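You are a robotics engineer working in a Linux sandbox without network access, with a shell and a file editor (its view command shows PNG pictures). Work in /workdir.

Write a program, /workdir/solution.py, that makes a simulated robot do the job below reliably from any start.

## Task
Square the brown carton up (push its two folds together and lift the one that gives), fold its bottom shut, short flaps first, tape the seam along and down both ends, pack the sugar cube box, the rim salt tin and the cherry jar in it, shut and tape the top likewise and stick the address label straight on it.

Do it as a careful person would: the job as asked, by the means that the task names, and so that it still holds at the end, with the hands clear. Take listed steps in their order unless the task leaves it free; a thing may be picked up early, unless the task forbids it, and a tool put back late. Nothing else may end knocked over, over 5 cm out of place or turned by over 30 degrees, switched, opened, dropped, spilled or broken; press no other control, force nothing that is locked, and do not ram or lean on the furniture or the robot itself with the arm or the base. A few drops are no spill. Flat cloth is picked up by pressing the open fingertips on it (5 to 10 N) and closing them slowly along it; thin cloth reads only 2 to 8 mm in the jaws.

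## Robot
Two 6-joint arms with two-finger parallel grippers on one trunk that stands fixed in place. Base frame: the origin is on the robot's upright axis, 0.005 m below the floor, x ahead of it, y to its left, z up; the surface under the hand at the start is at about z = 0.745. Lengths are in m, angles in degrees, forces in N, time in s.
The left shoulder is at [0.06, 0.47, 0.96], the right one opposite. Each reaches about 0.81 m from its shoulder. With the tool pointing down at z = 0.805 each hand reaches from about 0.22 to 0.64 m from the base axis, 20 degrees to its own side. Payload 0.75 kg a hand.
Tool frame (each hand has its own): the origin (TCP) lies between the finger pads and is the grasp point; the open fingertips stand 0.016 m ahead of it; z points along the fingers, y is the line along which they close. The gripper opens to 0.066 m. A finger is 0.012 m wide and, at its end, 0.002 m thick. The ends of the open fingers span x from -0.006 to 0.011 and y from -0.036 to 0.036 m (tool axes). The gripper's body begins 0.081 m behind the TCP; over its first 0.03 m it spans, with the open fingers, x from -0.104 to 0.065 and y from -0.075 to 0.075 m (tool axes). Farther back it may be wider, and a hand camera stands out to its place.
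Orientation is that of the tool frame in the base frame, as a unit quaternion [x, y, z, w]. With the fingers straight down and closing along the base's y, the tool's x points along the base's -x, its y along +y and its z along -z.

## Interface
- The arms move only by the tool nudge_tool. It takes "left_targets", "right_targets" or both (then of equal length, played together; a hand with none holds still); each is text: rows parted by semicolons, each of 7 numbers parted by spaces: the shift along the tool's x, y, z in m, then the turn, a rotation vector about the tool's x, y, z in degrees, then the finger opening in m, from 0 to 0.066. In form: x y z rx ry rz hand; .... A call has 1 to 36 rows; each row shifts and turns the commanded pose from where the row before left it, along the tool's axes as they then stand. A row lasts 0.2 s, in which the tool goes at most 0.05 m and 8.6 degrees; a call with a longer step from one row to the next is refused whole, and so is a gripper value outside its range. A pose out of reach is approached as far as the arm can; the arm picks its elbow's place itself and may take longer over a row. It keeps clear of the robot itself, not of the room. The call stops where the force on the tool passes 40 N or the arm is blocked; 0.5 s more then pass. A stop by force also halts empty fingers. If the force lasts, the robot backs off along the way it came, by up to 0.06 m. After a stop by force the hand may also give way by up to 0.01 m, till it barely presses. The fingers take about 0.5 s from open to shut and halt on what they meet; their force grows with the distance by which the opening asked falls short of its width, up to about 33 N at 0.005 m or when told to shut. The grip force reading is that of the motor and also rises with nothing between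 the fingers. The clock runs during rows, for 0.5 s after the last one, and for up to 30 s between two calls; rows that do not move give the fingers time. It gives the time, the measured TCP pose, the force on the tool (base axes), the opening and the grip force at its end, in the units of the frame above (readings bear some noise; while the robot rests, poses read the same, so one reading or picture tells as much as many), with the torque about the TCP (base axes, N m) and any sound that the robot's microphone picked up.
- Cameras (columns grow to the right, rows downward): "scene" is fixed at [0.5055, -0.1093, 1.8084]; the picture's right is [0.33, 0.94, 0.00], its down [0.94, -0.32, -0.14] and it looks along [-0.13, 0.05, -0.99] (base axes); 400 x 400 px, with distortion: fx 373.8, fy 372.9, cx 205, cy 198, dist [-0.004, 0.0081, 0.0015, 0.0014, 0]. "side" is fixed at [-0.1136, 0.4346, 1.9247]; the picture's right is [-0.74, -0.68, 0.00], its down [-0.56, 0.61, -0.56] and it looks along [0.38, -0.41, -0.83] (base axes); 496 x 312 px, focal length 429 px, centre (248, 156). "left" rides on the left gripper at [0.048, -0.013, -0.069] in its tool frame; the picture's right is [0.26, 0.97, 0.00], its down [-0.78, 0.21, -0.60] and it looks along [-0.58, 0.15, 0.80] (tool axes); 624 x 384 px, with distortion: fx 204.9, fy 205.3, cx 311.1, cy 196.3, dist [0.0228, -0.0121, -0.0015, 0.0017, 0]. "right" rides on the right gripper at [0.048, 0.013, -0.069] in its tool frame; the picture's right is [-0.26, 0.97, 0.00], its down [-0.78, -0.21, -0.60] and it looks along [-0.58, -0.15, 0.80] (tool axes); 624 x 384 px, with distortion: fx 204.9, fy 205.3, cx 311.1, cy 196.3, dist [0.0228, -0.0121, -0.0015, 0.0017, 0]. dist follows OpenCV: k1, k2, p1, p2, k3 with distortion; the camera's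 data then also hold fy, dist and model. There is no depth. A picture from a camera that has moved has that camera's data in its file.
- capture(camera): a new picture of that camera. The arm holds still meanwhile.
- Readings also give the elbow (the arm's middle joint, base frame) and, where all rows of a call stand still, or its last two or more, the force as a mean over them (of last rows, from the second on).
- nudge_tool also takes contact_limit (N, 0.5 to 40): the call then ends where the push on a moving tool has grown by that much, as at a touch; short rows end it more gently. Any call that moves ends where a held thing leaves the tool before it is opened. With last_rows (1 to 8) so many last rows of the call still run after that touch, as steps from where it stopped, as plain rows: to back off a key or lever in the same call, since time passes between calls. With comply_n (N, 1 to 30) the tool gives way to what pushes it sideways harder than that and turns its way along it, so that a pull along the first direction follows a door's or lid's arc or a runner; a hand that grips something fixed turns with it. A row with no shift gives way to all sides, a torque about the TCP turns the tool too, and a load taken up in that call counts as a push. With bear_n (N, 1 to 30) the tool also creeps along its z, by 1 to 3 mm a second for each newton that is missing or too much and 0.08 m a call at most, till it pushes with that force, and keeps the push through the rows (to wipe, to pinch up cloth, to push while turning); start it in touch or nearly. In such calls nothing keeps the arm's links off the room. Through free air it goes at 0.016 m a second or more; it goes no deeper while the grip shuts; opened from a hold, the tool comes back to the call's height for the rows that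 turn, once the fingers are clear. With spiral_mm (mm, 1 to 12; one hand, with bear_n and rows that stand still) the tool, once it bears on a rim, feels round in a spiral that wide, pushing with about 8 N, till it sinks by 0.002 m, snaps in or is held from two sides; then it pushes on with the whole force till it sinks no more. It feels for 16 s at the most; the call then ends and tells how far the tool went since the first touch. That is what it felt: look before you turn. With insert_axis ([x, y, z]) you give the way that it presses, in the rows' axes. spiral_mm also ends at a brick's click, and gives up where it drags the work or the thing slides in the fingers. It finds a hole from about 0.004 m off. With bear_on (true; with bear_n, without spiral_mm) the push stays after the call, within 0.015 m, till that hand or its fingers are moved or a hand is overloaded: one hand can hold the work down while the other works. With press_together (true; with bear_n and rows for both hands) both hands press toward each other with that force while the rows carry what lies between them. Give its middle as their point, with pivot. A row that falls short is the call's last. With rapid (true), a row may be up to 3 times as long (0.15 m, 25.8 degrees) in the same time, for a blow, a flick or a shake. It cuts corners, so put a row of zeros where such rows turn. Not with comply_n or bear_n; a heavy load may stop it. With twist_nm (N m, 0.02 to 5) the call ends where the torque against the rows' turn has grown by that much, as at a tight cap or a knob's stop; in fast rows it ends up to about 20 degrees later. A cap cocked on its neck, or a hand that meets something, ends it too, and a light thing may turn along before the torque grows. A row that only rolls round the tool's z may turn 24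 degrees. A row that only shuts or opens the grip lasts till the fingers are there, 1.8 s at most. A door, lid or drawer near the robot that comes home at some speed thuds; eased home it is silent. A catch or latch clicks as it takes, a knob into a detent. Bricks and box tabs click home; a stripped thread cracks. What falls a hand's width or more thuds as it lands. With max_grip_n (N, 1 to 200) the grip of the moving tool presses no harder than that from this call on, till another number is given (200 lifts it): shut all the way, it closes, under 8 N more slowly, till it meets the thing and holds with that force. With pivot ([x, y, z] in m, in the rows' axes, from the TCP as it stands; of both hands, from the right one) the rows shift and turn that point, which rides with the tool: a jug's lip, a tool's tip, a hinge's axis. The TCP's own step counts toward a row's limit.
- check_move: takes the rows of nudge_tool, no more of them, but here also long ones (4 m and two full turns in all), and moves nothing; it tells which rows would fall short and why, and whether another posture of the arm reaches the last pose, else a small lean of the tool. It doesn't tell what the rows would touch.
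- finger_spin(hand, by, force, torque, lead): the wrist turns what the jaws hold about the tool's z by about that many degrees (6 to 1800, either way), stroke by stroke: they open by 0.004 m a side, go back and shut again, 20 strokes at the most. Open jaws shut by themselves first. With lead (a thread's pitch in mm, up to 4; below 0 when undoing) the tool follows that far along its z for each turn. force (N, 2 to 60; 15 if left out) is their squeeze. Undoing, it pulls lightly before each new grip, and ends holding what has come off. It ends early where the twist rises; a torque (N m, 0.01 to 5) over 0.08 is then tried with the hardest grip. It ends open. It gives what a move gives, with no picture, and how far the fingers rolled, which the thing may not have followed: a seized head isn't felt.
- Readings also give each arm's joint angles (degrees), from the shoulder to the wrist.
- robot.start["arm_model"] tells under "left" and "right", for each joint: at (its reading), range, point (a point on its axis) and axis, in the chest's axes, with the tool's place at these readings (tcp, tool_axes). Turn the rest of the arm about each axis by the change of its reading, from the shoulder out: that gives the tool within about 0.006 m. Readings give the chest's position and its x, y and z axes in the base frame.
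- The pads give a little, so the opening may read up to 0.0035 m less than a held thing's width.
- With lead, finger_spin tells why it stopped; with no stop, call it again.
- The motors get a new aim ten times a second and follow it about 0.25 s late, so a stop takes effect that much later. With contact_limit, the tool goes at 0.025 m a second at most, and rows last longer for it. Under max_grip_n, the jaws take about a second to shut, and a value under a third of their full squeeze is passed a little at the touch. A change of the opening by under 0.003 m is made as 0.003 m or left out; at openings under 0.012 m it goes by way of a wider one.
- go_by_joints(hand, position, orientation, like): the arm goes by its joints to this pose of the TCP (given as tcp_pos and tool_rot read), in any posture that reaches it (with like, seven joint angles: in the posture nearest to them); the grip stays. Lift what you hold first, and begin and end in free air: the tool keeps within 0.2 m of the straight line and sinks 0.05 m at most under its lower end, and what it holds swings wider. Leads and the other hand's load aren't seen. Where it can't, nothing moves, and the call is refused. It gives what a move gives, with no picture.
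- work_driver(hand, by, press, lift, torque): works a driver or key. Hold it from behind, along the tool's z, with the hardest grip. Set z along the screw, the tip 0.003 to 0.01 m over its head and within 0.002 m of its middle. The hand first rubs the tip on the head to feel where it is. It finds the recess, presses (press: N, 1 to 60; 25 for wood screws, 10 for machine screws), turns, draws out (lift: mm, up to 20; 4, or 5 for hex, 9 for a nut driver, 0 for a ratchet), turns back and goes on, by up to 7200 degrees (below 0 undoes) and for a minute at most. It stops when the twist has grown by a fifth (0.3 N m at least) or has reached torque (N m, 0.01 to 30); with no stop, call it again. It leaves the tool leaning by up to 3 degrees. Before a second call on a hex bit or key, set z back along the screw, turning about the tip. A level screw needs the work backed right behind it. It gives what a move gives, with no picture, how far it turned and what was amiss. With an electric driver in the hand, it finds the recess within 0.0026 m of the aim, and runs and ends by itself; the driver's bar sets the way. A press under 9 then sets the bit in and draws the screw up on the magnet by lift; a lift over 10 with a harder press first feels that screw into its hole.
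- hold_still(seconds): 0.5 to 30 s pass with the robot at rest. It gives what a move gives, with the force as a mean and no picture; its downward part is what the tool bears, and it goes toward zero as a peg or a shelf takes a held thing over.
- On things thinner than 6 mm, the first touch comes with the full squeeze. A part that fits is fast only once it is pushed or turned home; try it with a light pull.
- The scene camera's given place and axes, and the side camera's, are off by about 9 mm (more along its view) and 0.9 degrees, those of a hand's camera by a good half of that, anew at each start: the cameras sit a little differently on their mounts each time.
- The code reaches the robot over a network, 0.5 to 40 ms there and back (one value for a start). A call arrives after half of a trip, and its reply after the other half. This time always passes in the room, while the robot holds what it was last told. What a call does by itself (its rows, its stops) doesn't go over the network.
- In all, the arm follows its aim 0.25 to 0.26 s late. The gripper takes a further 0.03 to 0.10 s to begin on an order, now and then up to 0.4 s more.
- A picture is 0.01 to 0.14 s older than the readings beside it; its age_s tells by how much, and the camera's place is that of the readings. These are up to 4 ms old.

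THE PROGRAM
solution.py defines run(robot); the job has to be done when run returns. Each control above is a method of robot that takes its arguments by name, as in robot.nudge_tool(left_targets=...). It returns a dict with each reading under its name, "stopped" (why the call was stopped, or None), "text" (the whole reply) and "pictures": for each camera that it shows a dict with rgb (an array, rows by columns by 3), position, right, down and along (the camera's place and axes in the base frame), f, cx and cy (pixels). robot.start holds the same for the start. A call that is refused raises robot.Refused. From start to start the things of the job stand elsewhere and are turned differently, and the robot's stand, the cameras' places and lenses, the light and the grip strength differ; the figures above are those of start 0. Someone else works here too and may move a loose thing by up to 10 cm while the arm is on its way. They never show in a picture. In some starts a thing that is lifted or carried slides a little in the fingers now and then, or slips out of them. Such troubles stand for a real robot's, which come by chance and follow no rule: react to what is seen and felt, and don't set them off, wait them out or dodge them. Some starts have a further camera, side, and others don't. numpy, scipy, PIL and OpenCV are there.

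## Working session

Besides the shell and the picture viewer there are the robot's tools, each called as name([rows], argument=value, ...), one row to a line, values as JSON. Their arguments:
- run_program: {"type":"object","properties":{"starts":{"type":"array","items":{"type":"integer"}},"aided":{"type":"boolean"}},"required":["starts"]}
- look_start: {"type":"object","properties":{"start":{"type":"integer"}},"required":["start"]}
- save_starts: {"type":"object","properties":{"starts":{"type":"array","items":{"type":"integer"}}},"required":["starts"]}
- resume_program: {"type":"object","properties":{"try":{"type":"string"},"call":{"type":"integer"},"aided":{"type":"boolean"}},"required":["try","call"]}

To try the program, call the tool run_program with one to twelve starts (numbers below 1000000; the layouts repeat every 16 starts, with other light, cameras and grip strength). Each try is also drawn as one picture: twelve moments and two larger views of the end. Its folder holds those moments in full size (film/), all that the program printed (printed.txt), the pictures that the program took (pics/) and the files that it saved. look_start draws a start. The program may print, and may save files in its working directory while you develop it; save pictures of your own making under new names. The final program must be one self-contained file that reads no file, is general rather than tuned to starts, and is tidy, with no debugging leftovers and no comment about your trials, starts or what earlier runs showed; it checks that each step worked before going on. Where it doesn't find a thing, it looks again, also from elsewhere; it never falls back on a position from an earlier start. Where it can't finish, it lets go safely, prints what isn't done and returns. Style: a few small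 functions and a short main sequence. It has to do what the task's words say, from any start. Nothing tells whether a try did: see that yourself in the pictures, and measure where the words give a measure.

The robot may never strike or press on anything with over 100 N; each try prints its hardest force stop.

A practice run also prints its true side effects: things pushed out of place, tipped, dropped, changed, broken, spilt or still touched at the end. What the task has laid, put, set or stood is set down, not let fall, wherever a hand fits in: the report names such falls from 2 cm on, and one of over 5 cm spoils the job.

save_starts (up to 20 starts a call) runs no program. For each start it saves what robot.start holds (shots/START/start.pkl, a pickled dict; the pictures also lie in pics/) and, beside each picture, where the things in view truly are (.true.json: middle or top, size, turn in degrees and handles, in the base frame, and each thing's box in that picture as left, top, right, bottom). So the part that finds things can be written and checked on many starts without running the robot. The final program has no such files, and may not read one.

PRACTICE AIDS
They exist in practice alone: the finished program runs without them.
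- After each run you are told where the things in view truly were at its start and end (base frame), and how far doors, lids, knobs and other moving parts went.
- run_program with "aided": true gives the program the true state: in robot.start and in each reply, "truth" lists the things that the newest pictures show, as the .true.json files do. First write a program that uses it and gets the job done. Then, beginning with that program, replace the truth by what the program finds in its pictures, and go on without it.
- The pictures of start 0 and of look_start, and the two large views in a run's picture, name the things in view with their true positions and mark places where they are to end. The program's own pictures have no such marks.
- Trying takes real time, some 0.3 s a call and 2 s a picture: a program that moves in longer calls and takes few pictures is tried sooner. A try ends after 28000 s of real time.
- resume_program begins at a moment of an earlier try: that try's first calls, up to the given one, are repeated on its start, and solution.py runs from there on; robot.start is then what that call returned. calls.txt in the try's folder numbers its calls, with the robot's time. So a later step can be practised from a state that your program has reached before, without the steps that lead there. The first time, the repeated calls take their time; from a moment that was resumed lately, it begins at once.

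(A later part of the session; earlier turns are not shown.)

```bash
cd /workdir && ls && wc -l src/*.py dev/*.py && cat b.sh last.sh par.sh && cat src/10_core.py
```

```text
__pycache__
b.sh
crop.py
dev
last.sh
montage.py
old
par.sh
pics
runs
shots
solution.py
src
stack.py
start0
tmp
   377 src/10_core.py
   162 src/20_view.py
    91 src/22_things.py
    60 src/25_eyes.py
   103 src/28_cell.py
    78 src/30_plan.py
   133 src/40_carton.py
   111 src/45_flaps.py
   109 src/50_tape.py
    82 src/60_pack.py
    41 src/70_label.py
    19 src/90_main.py
    29 dev/an1.py
    22 dev/an2.py
    16 dev/an3.py
    59 dev/an4.py
    28 dev/an5.py
    19 dev/an6.py
    27 dev/cart.py
    54 dev/design.py
    11 dev/dry.py
    29 dev/e1.py
    27 dev/e10.py
    23 dev/e11.py
    18 dev/e12.py
    23 dev/e13.py
    15 dev/e14.py
    29 dev/e15.py
    17 dev/e16.py
    18 dev/e17.py
    20 dev/e18.py
    20 dev/e19.py
    25 dev/e2.py
    17 dev/e20.py
    18 dev/e21.py
    12 dev/e22.py
     9 dev/e23.py
     9 dev/e24.py
    25 dev/e25.py
    10 dev/e26.py
    16 dev/e27.py
     5 dev/e28.py
     6 dev/e29.py
    37 dev/e3.py
     6 dev/e30.py
    20 dev/e31.py
    20 dev/e32.py
    17 dev/e33.py
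    18 dev/e4.py
    11 dev/e5.py
    30 dev/e6.py
    11 dev/e7.py
    19 dev/e8.py
    21 dev/e9.py
    96 dev/gunlib.py
   103 dev/hooks.py
    33 dev/kin.py
    10 dev/lib.py
    43 dev/lib0.py
    79 dev/off.py
     7 dev/r1.py
    17 dev/top.py
    20 dev/vis0.py
  2640 total
cd /workdir; cat src/*.py dev/hooks.py dev/$1.py > solution.py; python3 -m py_compile solution.py && echo built
cd /workdir; N=${N:-$(ls runs | sort | tail -1 | cut -d_ -f1)}; for D in runs/${N}_*; do echo "== $D"; cat $D/log.txt 2>/dev/null | grep -v "${V:-^$}" | sed 's/  */ /g; s/\b0\././g; s/\[ /[/g; s/\. / /g; s/\.\]/]/g; s/carton(/(/g' | cut -c1-${W:-330}; done
cd /workdir; python3 $1 0 1 2 3 4 5 6 7 > tmp/o1.txt 2>&1 & python3 $1 8 9 10 11 12 13 14 15 > tmp/o2.txt 2>&1; wait; cat tmp/o1.txt tmp/o2.txt
"""Erects a flat carton, tapes its bottom, packs three goods, tapes its top and labels it."""
import copy
import itertools
from functools import cached_property

import cv2
import numpy as np
from numpy.lib.stride_tricks import sliding_window_view
from scipy.optimize import least_squares
from scipy.spatial.transform import Rotation

X, Y, Z = np.eye(3)
OPEN = 0.066
CLEAR = 1.16


class Failed(Exception):
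    """A step did not work."""


def require(condition, complaint):
    if not condition:
        raise Failed(complaint)


# ---------------------------------------------------------------- geometry

def unit(v):
    return np.asarray(v, float) / np.linalg.norm(v)


def shift(x=0.0, y=0.0, z=0.0):
    pose = np.eye(4)
    pose[:3, 3] = x, y, z
    return pose


def turn(axis, degrees, about=(0.0, 0.0, 0.0)):
    pose = np.eye(4)
    pose[:3, :3] = cv2.Rodrigues(unit(axis) * np.radians(degrees))[0]
    pose[:3, 3] = about - pose[:3, :3] @ about
    return pose


def twist(six):
    """The pose given by a shift and a rotation vector."""
    pose = shift(*six[:3])
    pose[:3, :3] = cv2.Rodrigues(np.array(six[3:], float))[0]
    return pose


def place(x, y, z, yaw):
    return shift(x, y, z) @ turn(Z, yaw)


def inverse(pose):
    return np.linalg.inv(pose)


def apply(pose, points):
    return np.asarray(points, float) @ pose[:3, :3].T + pose[:3, 3]


def rotvec(pose):
    return Rotation.from_matrix(pose[:3, :3]).as_rotvec()


def yaw_of(pose):
    return np.degrees(np.arctan2(pose[1, 0], pose[0, 0]))


def wrap(degrees, period=360.0):
    return (degrees + period / 2) % period - period / 2


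def heading(yaw, dip=0.0):
    """Unit vector with this bearing that points so many degrees below level."""
    yaw, dip = np.radians([yaw, dip])
    return np.array([np.cos(yaw) * np.cos(dip), np.sin(yaw) * np.cos(dip), -np.sin(dip)])


def tool(point, yaw, dip, roll=0.0):
    """Tool pose whose fingers point along heading(yaw, dip); at roll 0 they close level."""
    return shift(*point) @ turn(Z, yaw) @ turn(Y, 90 + dip) @ turn(Z, roll)


def tips(point, yaw, dip, roll=0.0):
    """As tool, but the point is where the fingertips end."""
    return tool(point, yaw, dip, roll) @ shift(z=-0.016)


def between(a, b, share):
    pose = a @ twist(np.r_[0, 0, 0, rotvec(inverse(a) @ b) * share])
    pose[:3, 3] = a[:3, 3] + share * (b[:3, 3] - a[:3, 3])
    return pose


def apart(a, b):
    """Distance and angle between two poses."""
    step = inverse(a) @ b
    return np.linalg.norm(step[:3, 3]), np.degrees(np.linalg.norm(rotvec(step)))


def divide(starts, routes, step, degrees):
    """Cuts routes of equal length into the same number of short straight steps."""
    fine = [[] for _ in routes]
    for goals in zip(*routes):
        count = 1 + int(max(max(np.divide(apart(a, b), (step, degrees))) for a, b in zip(starts, goals)))
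        for poses, a, b in zip(fine, starts, goals):
            poses += [between(a, b, (i + 1) / count) for i in range(count)]
        starts = goals
    return fine


def grid(*axes):
    return np.stack(np.meshgrid(*axes, indexing="ij"), -1).reshape(-1, len(axes))


def around(pose, xs, ys, yaws=(0,)):
    """Poses shifted and turned from a pose in all these ways, the nearest first."""
    changes = sorted(grid(xs, ys, yaws), key=lambda change: np.linalg.norm(change * (1, 1, 0.003)))
    return [shift(x, y) @ turn(Z, yaw, pose[:3, 3]) @ pose for x, y, yaw in changes]


def span(reach, pitch):
    return np.arange(-reach, reach + pitch / 2, pitch)


# ---------------------------------------------------------------- arms

UPPER_ARM, FOREARM, HAND = np.array([0.05955, 0.0, 0.3]), 0.3, 0.1997
JOINT_LOW = np.radians([-170, -98, 12, -171, -101, -171])
JOINT_HIGH = np.radians([170, 69.5, 170, 171, 122, 171])
FRICTION = np.radians([0.17, 1.12, 0.55, 0.2, 0.25, 0.2])
SAG = np.radians([0, 0.2, 0.125, 0.8, 0.45, 0])
STIFFNESS = np.array([160.0, 230.0, 400.0, 72.0, 110.0, 20.0])
FINGER_BALLS = np.array([(side * x, radius, z, radius) for side in (-1, 1) for x, z, radius in
                         ((0.005, 0.014, 0.002), (0.007, -0.004, 0.005), (0.01, -0.024, 0.009), (0.017, -0.054, 0.014))])
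HAND_BALLS = [(x, y, -0.09, 0.015) for x in (-0.01, 0.01) for y in (-0.06, -0.03, 0.03, 0.06)] + [
    (0.054, -0.013, -0.084, 0.015), (0.054, 0.013, -0.084, 0.015), (-0.085, 0, -0.117, 0.03),
    (-0.005, 0, -0.125, 0.033), (-0.005, 0, -0.165, 0.033), (0, 0, -0.2, 0.035)]
NO_LOAD = 0.0, np.zeros((1, 4))


def spin(axis, angle):
    c, s = np.cos(angle), np.sin(angle)
    return np.array([[[1, 0, 0], [0, c, -s], [0, s, c]],
                     [[c, 0, s], [0, 1, 0], [-s, 0, c]],
                     [[c, -s, 0], [s, c, 0], [0, 0, 1]]][axis])


class Arm:
    """Kinematics and servo model of one arm. Joint angles are true ones: reading plus offset.

    Its load is a mass and balls (x, y, z, radius) in the tool's frame, the first at the centre of gravity."""

    def __init__(self, side, start):
        self.side = side
        self.signs = np.array([-1, 1, 1, -1, 1, -1]) if side == "left" else np.ones(6)
        self.shoulder = np.add(start["chest position"], start["arm_model"][side]["point"][1])
        self.offset = np.zeros(6)
        self.load = NO_LOAD
        self.grip = OPEN
        self.read(start)
        self.restart()

    def read(self, reply):
        self.reading = np.radians(np.delete(reply[self.side + "_joint angles"], 2)) * self.signs
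        self.width = reply[self.side + "_grip_width"]
        self.force = np.array(reply[self.side + "_wrist_force"])

    def restart(self):
        self.sent, self.goal = self.fk(self.reading), self.reading.copy()
        self.drift, self.push = np.zeros(6), np.zeros(3)

    @property
    def q(self):
        return self.goal + self.offset

    @property
    def aim(self):
        return self.fk(self.q)

    @property
    def pose(self):
        return self.fk(self.reading + self.offset)

    def chain(self, q):
        """Tool pose, a point on each joint's axis, and the axes."""
        waist = spin(2, q[0])
        elbow = self.shoulder + waist @ spin(1, q[1]) @ UPPER_ARM
        fore = waist @ spin(1, q[1] + q[2] - np.pi / 2)
        wrist = elbow + FOREARM * fore[:, 0]
        hand = fore @ spin(0, q[3]) @ spin(1, q[4])
        pose = shift(*(wrist + HAND * hand[:, 0]))
        pose[:3, :3] = hand @ spin(0, q[5]) @ spin(1, np.pi / 2)
        points = np.array([self.shoulder, self.shoulder, elbow, wrist, wrist, wrist])
        return pose, points, np.array([Z, waist[:, 1], waist[:, 1], fore[:, 0], hand[:, 1], hand[:, 0]])

    def fk(self, q):
        return self.chain(q)[0]

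    def balls(self, q):
        """Balls that fill the forearm, the hand and its load."""
        pose, points, _ = self.chain(q)
        finger = FINGER_BALLS + (0, self.grip / 2, 0, 0)
        balls = np.vstack([finger, finger * (1, -1, 1, 1), HAND_BALLS, self.load[1]])
        forearm = np.linspace(points[3], points[2], 8)[1:5]
        return np.r_[np.c_[apply(pose, balls[:, :3]), balls[:, 3]], np.c_[forearm, [0.028] * 4]]

    def leeway(self, path):
        """About how far the hand could stray from a path before a joint reached its end."""
        q = np.array(path) - self.offset
        return min(0.2 * np.min([q - JOINT_LOW, JOINT_HIGH - q]), 1 - np.cos((q[:, 2].min() - JOINT_LOW[2]) / 2))

    def postures(self, pose):
        """The joint angles that give a pose, with the wrist bent either way."""
        wrist = pose[:3, 3] - HAND * pose[:3, 2] - self.shoulder
        out, span, upper = np.hypot(*wrist[:2]), np.linalg.norm(wrist), np.linalg.norm(UPPER_ARM)
        if not 0.1 < span < upper + FOREARM:
            return []
        lean = np.arctan2(out, wrist[2]) - np.arccos((upper ** 2 + span ** 2 - FOREARM ** 2) / (2 * upper * span))
        a, b = np.arctan2(wrist[1], wrist[0]), lean - np.arctan2(UPPER_ARM[0], UPPER_ARM[2])
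        c = np.arctan2(out - upper * np.sin(lean), wrist[2] - upper * np.cos(lean)) - b
        m = (spin(2, a) @ spin(1, b + c - np.pi / 2)).T @ pose[:3, :3] @ spin(1, -np.pi / 2)
        both = np.array([[a, b, c, np.arctan2(s * m[1, 0], -s * m[2, 0]), s * np.arccos(np.clip(m[0, 0], -1, 1)),
                          np.arctan2(s * m[0, 1], s * m[0, 2])] for s in (1, -1)])
        return [q for q in both if np.all((q - self.offset > JOINT_LOW) & (q - self.offset < JOINT_HIGH))]

    def ik(self, pose, near=None):
        """The posture for a pose that continues from `near`; None if there is none."""
        near = self.q if near is None else near
        return next((q for q in self.postures(pose) if abs(q[3] - near[3]) < np.pi / 2 and abs(q[5] - near[5]) < 2), None)

    def follows(self, q, route):
        """Whether the arm can go along the whole route from posture q."""
        for pose in divide([self.fk(q)], [route], 0.05, 12)[0]:
            q = self.ik(pose, q)
            if q is None:
                return False
        return True

    def entry(self, route):
        """The nearest posture from which the whole route can be followed."""
        for q in sorted(self.postures(route[0]), key=lambda q: np.abs(q - self.q).sum()):
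            if self.follows(q, route):
                return q
        raise Failed("the %s arm does not reach" % self.side)

    def climb(self, q, height):
        """Postures that take the hand from q straight up to a height, with the wrist held stiff."""
        path = [q]
        for _ in range(25):
            pose, points, axes = self.chain(path[-1])
            rise = min(height - min(pose[2, 3], points[3, 2]), 0.035)
            if rise < 0.005:
                break
            rates = np.cross(axes[:3], pose[:3, 3] - points[:3])
            change = np.linalg.solve(rates @ rates.T + 0.001 * np.eye(3), rates @ Z * rise)
            path.append(np.clip(path[-1] + np.r_[change, 0, 0, 0], JOINT_LOW + self.offset, JOINT_HIGH + self.offset))
        return path

    def order(self, q):
        """The pose to command so that the joints come to rest at q despite friction and weight."""
        pose, points, axes = self.chain(q)
        elbow, wrist = points[2], points[3]
        links = [(0.79, 0.25 * self.shoulder + 0.75 * elbow, 2), (0.73, 0.38 * elbow + 0.62 * wrist, 3),
                 (0.67, apply(pose, [-0.01, 0, -0.114]), 6)]

        def torque(mass, centre, joints=6):
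            return 9.81 * mass * np.sum(np.cross(points - centre, Z) * axes, 1) * (np.arange(6) < joints)

        self.drift = np.clip(self.drift + (q - self.q) / np.radians(0.1), -1, 1)
        self.goal = q - self.offset
        strain = torque(self.load[0], apply(pose, self.load[1][0, :3])) - np.cross(axes, pose[:3, 3] - points) @ self.push
        sag = SAG * sum(torque(*link) for link in links) + strain / STIFFNESS
        return self.fk(np.minimum(self.goal + self.drift * FRICTION - sag, JOINT_HIGH + 0.007))

    def rows(self, order, count):
        """Rows of nudge_tool that take the commanded pose to `order`."""
        start, rows = self.sent, []
        for i in range(count):
            step = inverse(self.sent) @ between(start, order, (i + 1) / count)
            rows.append(" ".join("%.6f" % v for v in (*step[:3, 3], *np.degrees(rotvec(step)), self.grip)))
            self.sent = self.sent @ step
        return rows


class Rig:
    """Both arms, moved in true base coordinates."""

    def __init__(self, robot):
        self.robot = robot
        self.arms = self.left, self.right = Arm("left", robot.start), Arm("right", robot.start)

    def note(self, reply):
        for arm in self.arms:
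            arm.read(reply)
        return reply

    def wait(self):
        self.note(self.robot.hold_still(seconds=0.5))

    def play(self, paths, **options):
        """Runs joint paths together."""
        rows = {arm: [] for arm in paths}
        for i in range(max(map(len, paths.values()))):
            orders = {arm: arm.order(path[min(i, len(path) - 1)]) for arm, path in paths.items()}
            count = 1 + int(max(max(np.divide(apart(arm.sent, orders[arm]), (0.049, 8.5))) for arm in paths))
            for arm in paths:
                rows[arm] += arm.rows(orders[arm], count)
        for i in range(0, max(map(len, rows.values())), 36):
            targets = {arm.side + "_targets": ";".join(rows[arm][i:i + 36]) for arm in paths}
            reply = self.note(self.robot.nudge_tool(**targets, **options))
            if reply["stopped"] or "out of reach" in reply["text"]:
                for arm in paths:
                    self.resync(arm)
                raise Failed("a move was cut short")

    def jump(self, arm, q):
        """Lets the robot find its own way to a posture. False if it finds none."""
        before = arm.goal, arm.drift
        pose = arm.order(q)
        try:
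            self.note(self.robot.go_by_joints(hand=arm.side, position=pose[:3, 3].tolist(),
                                              orientation=Rotation.from_matrix(pose[:3, :3]).as_quat().tolist(),
                                              like=np.insert(np.degrees(arm.goal) * arm.signs, 2, 0).tolist()))
        except self.robot.Refused:
            arm.goal, arm.drift = before
            return False
        arm.sent = pose
        return True

    def resync(self, arm):
        """Makes the commanded pose known, where the arm now stands."""
        arm.restart()
        self.jump(arm, arm.q)

    def trace(self, routes, step, degrees):
        """Joint paths that take each tool along straight lines through its list of poses."""
        paths = {arm: [arm.q] for arm in routes}
        for arm, poses in zip(routes, divide([arm.aim for arm in routes], list(routes.values()), step, degrees)):
            for pose in poses:
                paths[arm].append(arm.ik(pose, paths[arm][-1]))
                if paths[arm][-1] is None:
                    raise Failed("the %s arm does not reach" % arm.side)
        return {arm: path[1:] + path[-1:] for arm, path in paths.items()}

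    def move(self, routes, step=0.01, degrees=5.0):
        self.play(self.trace(routes, step, degrees))

    def swing(self, goals, degrees=6.0):
        """Takes each arm to its joint angles by turning all joints evenly."""
        count = 1 + int(max(np.abs(q - arm.q).max() for arm, q in goals.items()) / np.radians(degrees))
        self.play({arm: [*np.linspace(arm.q, q, count + 1)[1:], q] for arm, q in goals.items()})

    def rise(self, *arms, height=CLEAR):
        self.play({arm: arm.climb(arm.q, height) for arm in arms})

    def enter(self, routes, height=CLEAR):
        """Brings each hand from above to the first pose of its route, in a posture that suits all of it."""
        goals = {arm: arm.entry(route) for arm, route in routes.items()}
        self.rise(*routes, height=height)
        descents = {arm: arm.climb(q, height)[::-1] for arm, q in goals.items()}
        for arm, path in descents.items():
            if path[0][4] * arm.q[4] > 0.05 or not self.jump(arm, path[0]):
                self.swing({arm: path[0]})
        self.play(descents)

    def jaws(self, arm, width, force=200):
        arm.grip = width
        self.play({arm: [arm.q] * 3}, max_grip_n=force)

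    def bear(self, arm, newtons):
        """Has a hand press down where it stands, until told otherwise."""
        for arm.push in np.linspace(arm.push, -newtons * Z, 3)[1:]:
            self.move({arm: [arm.aim]})
```

```bash
cd /workdir && cat src/20_view.py src/22_things.py
```

```text
# ---------------------------------------------------------------- cameras

class Camera:
    """A camera, its seat (on the tool, or in the room if it has no arm) and the tone in which it shows card."""

    def __init__(self, name, start, arm=None):
        data = start["pictures"][name]
        self.name, self.arm, self.card = name, arm, None
        self.focal = np.array([data["f"], data.get("fy", data["f"])])
        self.centre = np.array([data["cx"], data["cy"]]) - 0.5
        self.dist = np.array(data.get("dist", np.zeros(5)), float)
        self.seat = shift(*data["position"])
        self.seat[:3, :3] = Rotation.from_matrix(np.column_stack([data["right"], data["down"], data["along"]])).as_matrix()
        if arm:
            self.seat = inverse(arm.pose) @ self.seat

    def look(self, robot):
        return View(self, robot.capture(camera=self.name)["pictures"][self.name]["rgb"])


class View:
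    """One picture, as logarithms of its colours, and the place it was taken from."""

    def __init__(self, camera, rgb):
        self.camera = camera
        self.tone = np.log(cv2.GaussianBlur(rgb.astype(np.float32), (0, 0), 0.8) + 6)
        self.reading = camera.arm and camera.arm.reading
        self.settle()

    def settle(self):
        """Places the view by what is now known about its camera and arm."""
        arm = self.camera.arm
        self.pose = arm.fk(self.reading + arm.offset) @ self.camera.seat if arm else self.camera.seat

    @cached_property
    def card(self):
        """How much each pixel looks like card; what looks like the robot stays unknown."""
        relative = self.tone - self.camera.card
        card = np.clip(1 + (relative[..., 0] - relative[..., 2]) / 0.36, -0.1, 1.1)
        dark = ((relative[..., 0] < -0.55) & (card < 0.45)).astype(np.uint8)
        card[cv2.dilate(cv2.erode(dark, np.ones((5, 5))), np.ones((9, 9))) > 0] = np.nan
        return card

    def project(self, points):
        x, y, z = np.moveaxis((points - self.pose[:3, 3]) @ self.pose[:3, :3], -1, 0)
        x, y = np.where(z > 0.01, (x, y), 9) / np.maximum(z, 0.01)
        k1, k2, p1, p2, k3 = self.camera.dist
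        r = np.minimum(x * x + y * y, 4)
        gain = 1 + r * (k1 + r * (k2 + r * k3)) + 2 * np.clip(p1 * y + p2 * x, -0.1, 0.1)
        return np.stack([x * gain + p2 * r, y * gain + p1 * r], -1) * self.camera.focal + self.camera.centre


def sample(image, pixels):
    """The image's values at any array of pixels; not a number outside it."""
    flat = np.clip(pixels, -9, 9999).astype(np.float32).reshape(-1, pixels.shape[-2], 2)
    values = cv2.remap(image, flat, None, cv2.INTER_LINEAR, borderValue=(np.nan,) * 4)
    return values.reshape(pixels.shape[:-1] + image.shape[2:])


def outline(view, corners):
    """Points along the silhouette of a convex body, as mixes of its corners, with their outward normals."""
    rays = corners - view.pose[:3, 3]
    ahead = unit(np.sum(rays / np.linalg.norm(rays, axis=1)[:, None], 0))
    across = np.linalg.svd([ahead])[2][1:]
    ring = cv2.convexHull((rays @ across.T / np.maximum(rays @ ahead, 1e-3)[:, None]).astype(np.float32), returnPoints=False)[:, 0]
    single, mixes, steps = np.eye(len(corners)), [], []
    for a, b in zip(ring, np.roll(ring, 1)):
        for share in np.linspace(0.05, 0.95, int(np.linalg.norm(corners[a] - corners[b]) / 0.012)):
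            mixes.append(single[a] + share * (single[b] - single[a]))
            steps.append(0.001 * unit(corners[b] - corners[a]))
    points = np.array(mixes) @ corners
    pixels = view.project(points)
    normals = (view.project(points + steps) - pixels)[:, ::-1] * (1, -1)
    outward = pixels - view.project(0.99 * points + 0.01 * corners.mean(0))
    normals *= (np.sign(np.sum(normals * outward, 1)) / (np.linalg.norm(normals, axis=1) + 1e-9))[:, None]
    return np.array(mixes), pixels, normals


def card_edges(view, corners, reach):
    """Where the card ends in a picture, within `reach` pixels of the body's expected silhouette."""
    mixes, pixels, normals = outline(view, corners)
    steps = np.arange(-reach - 3, reach + 3.1, 0.5)
    profiles = sample(view.card, pixels[:, None] + normals[:, None] * steps[:, None])
    falls = np.nan_to_num(sliding_window_view(profiles, 13, axis=1) @ np.sign(np.arange(6, -7, -1)) / 6)
    best = np.argmax(falls - 0.15 * np.abs(steps[6:-6]) / max(reach, 10), 1)
    seen = falls.max(1) > 0.5
    return mixes[seen], (pixels + normals * steps[6:-6][best, None])[seen], normals[seen]


def fit_edges(views, body, spread, reaches, further=list):
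    """Fits the numbers that `body` turns into corners to the card's edges. Gives them, and how many edge points agree."""
    guess = np.zeros(len(spread))
    for reach in reaches:
        found = [card_edges(view, body(guess * spread), reach) for view in views]

        def misses(trial):
            corners = body(trial * spread)
            return [np.sum((view.project(mixes @ corners) - pixels) * normals, 1)
                    for view, (mixes, pixels, normals) in zip(views, found)]

        def costs(trial):
            miss = np.hstack(misses(trial)) / max(0.7, reach / 6)
            return np.r_[np.sign(miss) * np.sqrt(np.log1p(miss ** 2)), trial, further()]

        guess = least_squares(costs, guess, max_nfev=8).x
    return guess * spread, np.sum(np.abs(np.hstack(misses(guess))) < 2)


# ---------------------------------------------------------------- finding things by their looks

WARM, RED, GREEN, YELLOW, BRIGHT = np.array([[1, 0, -1], [1, -1, 0], [-1, 1, 0], [0, 1, -1], [0, 1, 0]], np.float32)


def ring(radius, z, x=0.0, y=0.0, count=16):
    angles = np.arange(count) * 2 * np.pi / count
    return np.c_[x + radius * np.cos(angles), y + radius * np.sin(angles), np.full(count, z)]


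def line(x0, x1, y, z, count=8):
    return np.linspace((x0, y, z), (x1, y, z), count)


def border(x0, x1, y0, y1, z, gap):
    """Points just inside the sides of a level rectangle, and points just outside them."""
    xs, ys = np.linspace(x0, x1, 7)[1:-1], np.linspace(y0, y1, 7)[1:-1]
    return [np.array([(x, y, z) for x in xs for y in (y0 - out, y1 + out)] + [(x, y, z) for y in ys for x in (x0 - out, x1 + out)])
            for out in (-gap, gap)]


def likeness(views, marks, spots, floor):
    """How well the best views show a thing at each spot (x, y, yaw), from 0 to 1.

    A mark is two rows of points on the thing, the colour in which the first should exceed the second
    (None: any), and by how much."""
    cos, sin = np.cos(np.radians(spots[:, 2:])), np.sin(np.radians(spots[:, 2:]))
    scores = np.ones((len(views), len(spots)))
    for score, view in zip(scores, views):
        alive = np.arange(len(spots))
        for inner, outer, colour, contrast in marks:
            x, y, z = np.r_[inner, outer].T
            for i in np.array_split(alive, 1 + len(alive) // 2000) if len(alive) else []:
                points = [spots[i, :1] + cos[i] * x - sin[i] * y, spots[i, 1:2] + sin[i] * x + cos[i] * y, floor + z + 0 * cos[i]]
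                tones = sample(view.tone, view.project(np.stack(points, -1)))
                step = np.nan_to_num(tones[:, :len(inner)] - tones[:, len(inner):])
                step = np.abs(step).max(-1) if colour is None else step @ colour
                score[i] *= np.tanh(np.maximum(1.25 * step / contrast - 0.25, 0)).mean(1)
            alive = np.flatnonzero(score)
    return np.sort(scores ** (1 / len(marks)), 0)[-3:].mean(0)


def search(views, marks, floor, xs, ys, yaws):
    """The pose at which a thing shows best in a region, and its likeness there. The first two marks guide the search."""
    spots = grid(xs, ys, yaws)
    scores = likeness(views, marks[:2], spots, floor)
    around = grid(*[(axis[1] - axis[0]) * np.array([-1, 0, 1]) if len(axis) > 1 else [0] for axis in (xs, ys, yaws)])
    for keep, scale in ((400, 0.33), (40, 0.33), (20, 0.2), (10, 0.12), (5, 0.07), (3, 0.04)):
        spots = (spots[np.argsort(scores)[-keep:], None] + scale * around).reshape(-1, 3)
        scores = likeness(views, marks, spots, floor)
    x, y, yaw = spots[np.argmax(scores)]
    return place(x, y, floor, yaw), scores.max()


# ---------------------------------------------------------------- the things of the job

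LONG, WIDE, SHUT, UNFOLDED = 0.124, 0.089, 0.0585, 0.142
FLAT = np.array([(side * x, y, z) for side in (-1, 1) for x, y, z in (
    (0.141, 0.118, 0), (0.141, 0.118, 0.004), (0.137, 0.118, 0.007), (0.141, -0.052, 0.012),
    (0.141, -0.288, 0.013), (0.137, -0.288, 0.007), (0.141, -0.119, 0))])


class Thing:
    """Something on the table: its looks, the boxes that hold it, and its level pose once that is known."""

    def __init__(self, name, marks, boxes, pitch, yaws=(0,)):
        self.name, self.marks, self.boxes, self.pitch, self.yaws = name, marks, np.array(boxes), pitch, np.array(yaws)
        self.pose = None

    @property
    def points(self):
        return np.vstack([grid(*np.linspace(*box, 4).T) for box in self.boxes])

    def at(self, pose):
        """The same thing, imagined elsewhere."""
        other = copy.copy(self)
        other.pose = pose
        return other

    def spot(self, views, near, reach):
        """Looks for the thing within some reach of a point of the table. False if the views do not show it there."""
        steps = span(reach, self.pitch)
        pose, score = search(views, self.marks, near[2], near[0] + steps, near[1] + steps, self.yaws)
        if score > 0.3:
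            self.pose = pose
        return score > 0.3


class Carton(Thing):
    """The squared carton. In its own frame x runs along the seams and z toward the flaps that are next to shut;
    its ends lie `below` and `above` its middle, and it is rolled about x."""

    def __init__(self, pose, roll, below, above):
        self.roll, self.ends, self.skew = roll, (below, above), 0.0
        own = grid((-LONG, LONG), (-WIDE, WIDE), (-below, above))
        self.stance = shift(z=-apply(turn(X, roll), own)[:, 2].min()) @ turn(X, roll)
        self.corners, self.shear = apply(self.stance, own), np.outer(own[:, 1], X)
        super().__init__("carton", None, [[self.corners.min(0), self.corners.max(0)]], None)
        self.pose = pose

    @property
    def frame(self):
        return self.pose @ self.stance


def known_things():
    drawings = [(u, v, 0) for v, row in ((0.225, (-0.14, -0.043, 0.055, 0.153)), (0.135, (-0.143, -0.045, 0.055)), (0.062, (-0.085, 0.103)))
                for u in row]
    board = shift(-0.0965) @ turn(Y, -62) @ turn(Z, -90)
    text, handle = line(-0.027, 0.027, 0.0085, 0.034), line(-0.145, -0.04, -0.019, 0.045)
    things = {
        "flat": Thing("flat carton", [(*border(-0.142, 0.142, -0.29, 0.12, 0, gap), WARM, 0.25) for gap in (0.045, 0.02)],
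                      [[(-0.142, -0.29, 0), (0.142, 0.12, 0.013)]], 0.02, range(-48, 49, 8)),
        "sugar": Thing("sugar cube box",
                       [(text, text + 0.011 * Y, RED, 0.12), (text, text - 0.011 * Y, RED, 0.12),
                        (line(-0.04, 0.04, -0.005, 0.034), line(-0.04, 0.04, -0.0105, 0.034), BRIGHT, 0.15),
                        (*border(-0.045, 0.045, -0.025, 0.025, 0.034, 0.003), None, 0.15)],
                       [[(-0.045, -0.025, 0), (0.045, 0.025, 0.034)]], 0.007, range(0, 360, 15)),
        "tin": Thing("rim salt tin",
                     [(ring(0.027, 0.017), ring(0.045, 0), GREEN, 0.25), (ring(0.027, 0.017), ring(0.008, 0.034), GREEN, 0.25),
                      (ring(0.024, 0.034), ring(0.03, 0.034), None, 0.25)],
                     [[(-0.027, -0.027, 0), (0.027, 0.027, 0.034)]], 0.008),
        "jar": Thing("cherry jar",
                     [(ring(0.008, 0.06), ring(0.042, 0.06), YELLOW, 0.5), (ring(0.016, 0.06), ring(0.034, 0.055), YELLOW, 0.5),
                      (ring(0.0205, 0.06), ring(0.0275, 0.056), YELLOW, 0.5)],
                     [[(-0.025, -0.025, 0), (0.025, 0.025, 0.06)]], 0.008),
        "feeder": Thing("label feeder",
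                        [(grid([-0.005, 0.02, 0.04], [-0.027, 0.027], [0.075]), grid([-0.005, 0.02, 0.04], [-0.049, 0.049], [0.075]), BRIGHT, 0.8),
                         (grid([0.04], [-0.027, 0, 0.027], [0.075]), grid([0.071], [-0.045, 0, 0.045], [0.075]), BRIGHT, 0.8),
                         (*border(-0.057, 0.057, -0.038, 0.038, 0.075, 0.003), BRIGHT, 0.7)],
                        [[(-0.033, -0.06, 0), (0.085, 0.06, 0.075)], [(-0.057, -0.038, 0.07), (0, 0.038, 0.075)]], 0.01, range(-90, 91, 10)),
        "gun": Thing("tape gun",
                     [(ring(0.018, 0.054, 0.036, 0.008), ring(0.075, 0.054, 0.036, 0.008), RED, 0.35),
                      (np.r_[handle, handle], np.r_[handle - 0.035 * Y, handle + 0.035 * Y], RED, 0.35),
                      (ring(0.033, 0.054, 0.036, 0.008), ring(0.042, 0.054, 0.036, 0.008), RED - YELLOW, 0.5),
                      (np.r_[handle - 0.007 * Y, handle + 0.007 * Y], np.r_[handle - 0.015 * Y, handle + 0.015 * Y], None, 0.4)],
                     [[(-0.154, -0.03, 0), (-0.02, -0.008, 0.045)], [(-0.022, -0.047, 0), (0.088, 0.063, 0.058)],
                      [(0.07, -0.063, 0), (0.154, 0.01, 0.058)]], 0.015, range(-90, 91, 8)),
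        "leaflet": Thing("leaflet", [(apply(board, drawings), apply(board @ shift(*off), drawings), WARM, 0.3)
                                     for off in ((-0.045, 0.04), (0.045, -0.045), (0.05, 0.03), (-0.05, -0.035))],
                         [[(-0.0965 + 0.0235 * i, -0.21, 0), (0.0965, 0.21, 0.0442 * (i + 1))] for i in range(6)], 0.02, range(-40, 41, 8))}
    things["flat"].corners, things["flat"].shear = FLAT, 0 * FLAT
    return things
```

```bash
cd /workdir && cat src/25_eyes.py src/28_cell.py src/30_plan.py
```

```text
# ---------------------------------------------------------------- the survey

SURVEY = [((0.37, 0.12, 1.1, -90, 90, -60), (0.42, -0.34, 1.11, -40, 50, 30)),
          ((0.3, 0.06, 1.03, -30, 80, -30), (0.43, -0.46, 1.0, 0, 100, 90)),
          ((0.26, 0.21, 1.02, -50, 90, -60), (0.28, -0.28, 0.99, 20, 90, 30)),
          ((0.27, 0.08, 1.03, -30, 30, 90), (0.31, -0.31, 1.0, 0, 60, -30)),
          ((0.39, 0.23, 1.09, -40, 100, 60), (0.41, -0.37, 0.99, -10, 30, -90)),
          ((0.26, 0.07, 0.96, -70, 80, 90), (0.44, -0.33, 1.06, 50, 100, -60)),
          ((0.43, 0.02, 0.97, -70, 50, 60), (0.28, -0.44, 1.0, 90, 30, 90)),
          ((0.38, 0.23, 0.98, -70, 50, -30), (0.26, -0.53, 1.06, 20, 50, 0))]
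FINGER_CORNERS = np.array([(0.0067, -0.0339, 0.016), (0.0067, 0.0339, 0.016)])


def finger_corners(views):
    """The pixels at which a hand's camera shows the far corners of its open fingertips."""
    view = views[0]
    brightest = np.exp(np.max([view.tone[..., 0] for view in views], 0))
    hand = view.pose @ inverse(view.camera.seat)
    corners = []
    for corner in FINGER_CORNERS:
        expected, beyond = view.project(apply(hand, [corner, corner * (1.07, 0.99, 1.06)]))
        pixels = (expected + grid(np.arange(-36, 37), np.arange(-36, 37))).astype(int)
        values = brightest[pixels[:, 1], pixels[:, 0]]
        dark = pixels[values < np.percentile(values, [1, 80]) @ (0.6, 0.4)]
        ahead = dark @ unit(beyond - expected)
        corners.append(dark[ahead > ahead.max() - 1].mean(0))
    return np.array(corners)


def calibrate(views, rough):
    """Learns the errors of all cameras and joints from the flat carton's outline. Gives its exact place."""
    albums = {view.camera: [other for other in views if other.camera is view.camera] for view in views}
    inside = apply(rough, grid(np.linspace(-0.11, 0.11, 12), np.linspace(-0.25, 0.08, 16), [0]))
    for camera, album in albums.items():
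        tones = np.vstack([sample(view.tone, view.project(inside)) for view in album])
        camera.card = np.median(tones[tones @ WARM > 0.38], 0)
    seats = {camera: camera.seat for camera in albums}
    fingers = {album[0]: finger_corners(album) for camera, album in albums.items() if camera.arm}

    def body(numbers):
        for camera, errors in zip(albums, numbers[4:].reshape(-1, 12)):
            camera.seat = seats[camera] @ twist(errors[:6])
            if camera.arm:
                camera.arm.offset = errors[6:]
        for view in views:
            view.settle()
        return apply(rough @ place(*numbers[:4]), FLAT)

    def finger_misses():
        return 3 * np.ravel([view.project(apply(view.pose @ inverse(view.camera.seat), FINGER_CORNERS)) - pixels
                             for view, pixels in fingers.items()])

    on_arm = (0.008, 0.008, 0.012, 0.012, 0.012, 0.012, 0.02, 0.012, 0.012, 0.06, 0.03, 0.03)
    fixed = (0.008, 0.008, 0.015, 0.02, 0.02, 0.02, 0, 0, 0, 0, 0, 0)
    spread = np.hstack([(0.1, 0.1, 0.005, 20)] + [on_arm if camera.arm else fixed for camera in albums])
    numbers, _ = fit_edges(views, body, spread, (36, 24, 14, 8, 5, 4), finger_misses)
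    body(numbers)
    return rough @ place(*numbers[:4])


class Cell(Rig):
    """The robot with its cameras and what it knows of its table."""

    def __init__(self, robot):
        super().__init__(robot)
        self.cameras = {arm: Camera(arm.side if arm else "scene", robot.start, arm) for arm in (*self.arms, None)}
        self.things = known_things()
        self.carton = self.things.pop("flat")
        self.table = self.gun_home = None

    def besides(self, *things):
        return [thing for thing in (self.carton, *self.things.values()) if thing not in things]

    def fill(self, points):
        """Tells a rehearsal that something will pass through these points."""

    def stand(self, points):
        """Tells a rehearsal that these points need the table under them."""

    def holds(self, arm, low, high, name):
        require(low < arm.width < high, "the hand does not hold the " + name)

    def look(self, *arms):
        self.wait()
        return [self.cameras[arm].look(self.robot) for arm in arms]

    def watch(self, arms, point, distance, swerve=0):
        """Turns hands toward a point from some distance."""
        self.enter({arm: [viewpoint(arm, point, distance, swerve)] for arm in arms})

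    def confirm(self, arm, thing):
        """Takes a last look at a thing under the hand. Fails, after finding it anew, if it has been moved."""
        before = thing.pose
        views = self.look(arm)
        if thing.spot(views, before[:3, 3], 0.03) and apart(before, thing.pose)[0] < 0.018:
            return
        for swerve in (-25, 0, 25):
            self.watch([arm], before[:3, 3], 0.36, swerve)
            views += self.look(arm)
        require(thing.spot(views + self.look(None), before[:3, 3], 0.2), "the %s is not to be seen" % thing.name)
        raise Failed("the %s has been moved" % thing.name)

    def locate(self, *shapes, arms=None):
        """Finds the carton near where it should be, in the one of these shapes that fits best."""
        arms, views = arms or self.arms, []
        for swerve in (0, 25, -25):
            self.watch(arms, apply(shapes[0].pose, shapes[0].corners.mean(0)), 0.32, swerve)
            views += self.look(*arms, None)
            fits = [fit_carton(views, shape) for shape in shapes]
            best = np.argmax([hits for *_, hits in fits])
            if fits[best][2] > 50:
                self.carton = shapes[best]
                self.carton.pose, self.carton.skew, _ = fits[best]
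                return self.carton
        raise Failed("the carton is not to be seen")


def viewpoint(arm, point, distance, swerve):
    """A pose within easy reach in which the hand points at a point."""
    bearing = np.degrees(np.arctan2(*(point - arm.shoulder)[1::-1])) + swerve
    for dip in (52, 62, 44, 72, 82, 36, 92):
        pose = tool(point, bearing, dip) @ shift(z=-distance)
        if any(arm.leeway([q]) > 0.01 and (arm.chain(q)[1][3] - arm.shoulder) @ heading(bearing) > 0.1 for q in arm.postures(pose)):
            break
    return pose


def fit_carton(views, carton):
    """The carton's pose and skew in degrees as the views show it, and how many points of its outline agree."""
    inner = carton.points - 0.005 * np.sign(carton.points - carton.points.mean(0))
    poses = around(carton.pose, span(0.12, 0.015), span(0.12, 0.015), span(28, 7))
    points = np.array([apply(pose, inner) for pose in poses])
    misses = np.mean([sample(view.card, view.project(points)) < 0.4 for view in views], (0, 2))
    rough = poses[np.argmin(misses + np.linspace(0, 0.0001, len(poses)) ** 0.5)]

    def body(numbers):
        x, y, yaw, skew = numbers
        return apply(rough @ place(x, y, 0, yaw), carton.corners + np.radians(skew) * carton.shear)

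    (x, y, yaw, skew), hits = fit_edges(views, body, np.array([0.02, 0.02, 8, 5]), (14, 8, 5, 4))
    return rough @ place(x, y, 0, yaw), skew, hits


def survey(cell):
    """Looks over the whole table, calibrates the robot and finds everything."""
    for arm in cell.arms:
        cell.resync(arm)
    cell.rise(*cell.arms)
    views = []
    for i, pair in enumerate(SURVEY):
        cell.swing({arm: arm.postures(tool(view[:3], *view[3:]))[0] for arm, view in zip(cell.arms, pair)})
        views += cell.look(*cell.arms, *[None] * (i % 6 == 1))
    flat = cell.carton
    require(flat.spot(views, (0.38, -0.16, 0.74), 0.24), "the carton is not to be seen")
    flat.pose = calibrate(views, flat.pose)
    for name, thing in cell.things.items():
        x, y = {"gun": (0.45, -0.58), "leaflet": (0.7, -0.25)}.get(name, (0.45, 0.18))
        require(thing.spot(views, (x, y, flat.pose[2, 3]), 0.32), "the %s is not to be seen" % thing.name)
    feet = [apply(thing.pose, thing.points * (0.8 if thing is flat else 1)) for thing in cell.besides()]
    cell.table = cv2.convexHull(np.vstack(feet)[:, :2].astype(np.float32))
    cell.gun_home = cell.things["gun"].pose


# ---------------------------------------------------------------- planning

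AMPLE = 0.015
ROBOT_BASE = [(-0.3, -0.8, 0.78), (0.186, 0.8, 0.846)]


class Rehearsal(Rig):
    """Goes through motions in thought and keeps the least room that they leave. Fails where that gets too small."""

    def __init__(self, cell, things, least):
        self.arms = self.left, self.right = [copy.copy(arm) for arm in cell.arms]
        self.table, self.least, self.room = cell.table, least, AMPLE
        solids = [(np.eye(4), np.array(ROBOT_BASE))] + [(thing.pose, box) for thing in things for box in thing.boxes]
        self.frames = np.array([inverse(pose @ shift(*box.mean(0))) for pose, box in solids])
        self.halves = np.array([np.diff(box, axis=0) / 2 for _, box in solids])

    def leave(self, room):
        self.room = min(self.room, room)
        require(self.room > self.least, "there is no room")

    def fill(self, points, radii=0.0):
        out = np.abs(points @ self.frames[:, :3, :3].transpose(0, 2, 1) + self.frames[:, None, :3, 3]) - self.halves
        self.leave(np.min(np.linalg.norm(np.maximum(out, 0), axis=2) + np.minimum(out.max(2), 0) - radii))

    def stand(self, points):
        self.leave(AMPLE + min(cv2.pointPolygonTest(self.table, (x, y), True) for x, y, _ in points) / 3)

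    def confirm(self, arm, thing):
        pass

    def holds(self, arm, low, high, name):
        pass

    def trace(self, routes, step, degrees):
        paths = super().trace(routes, 0.03, 12)
        self.leave(min(arm.leeway(path) for arm, path in paths.items()))
        return paths

    def play(self, paths, **options):
        for arm, path in paths.items():
            balls = np.vstack([arm.balls(q) for q in path])
            self.fill(balls[:, :3], balls[:, 3])
            self.jump(arm, path[-1])

    def jump(self, arm, q):
        arm.goal = arm.reading = q - arm.offset
        return True

    def swing(self, goals, degrees=None):
        super().swing(goals, 15)


def rehearse(cell, motion, options, things, least=-0.004):
    """The first option with which a motion leaves ample room among some things, or else the best; and that room."""
    best = None
    for option in options:
        rehearsal = Rehearsal(cell, things, least)
        try:
            motion(rehearsal, *option)
        except Failed:
            continue
        best, least = option, rehearsal.room + 0.001
        if least >= AMPLE:
            break
    require(best, "there is no room to " + motion.__name__.replace("_", " "))
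    return best, least


def choose(cell, motion, options, things):
    return rehearse(cell, motion, options, things)[0]


def perform(cell, motion, options, things):
    option = choose(cell, motion, options, things)
    motion(cell, *option)
    return option
```

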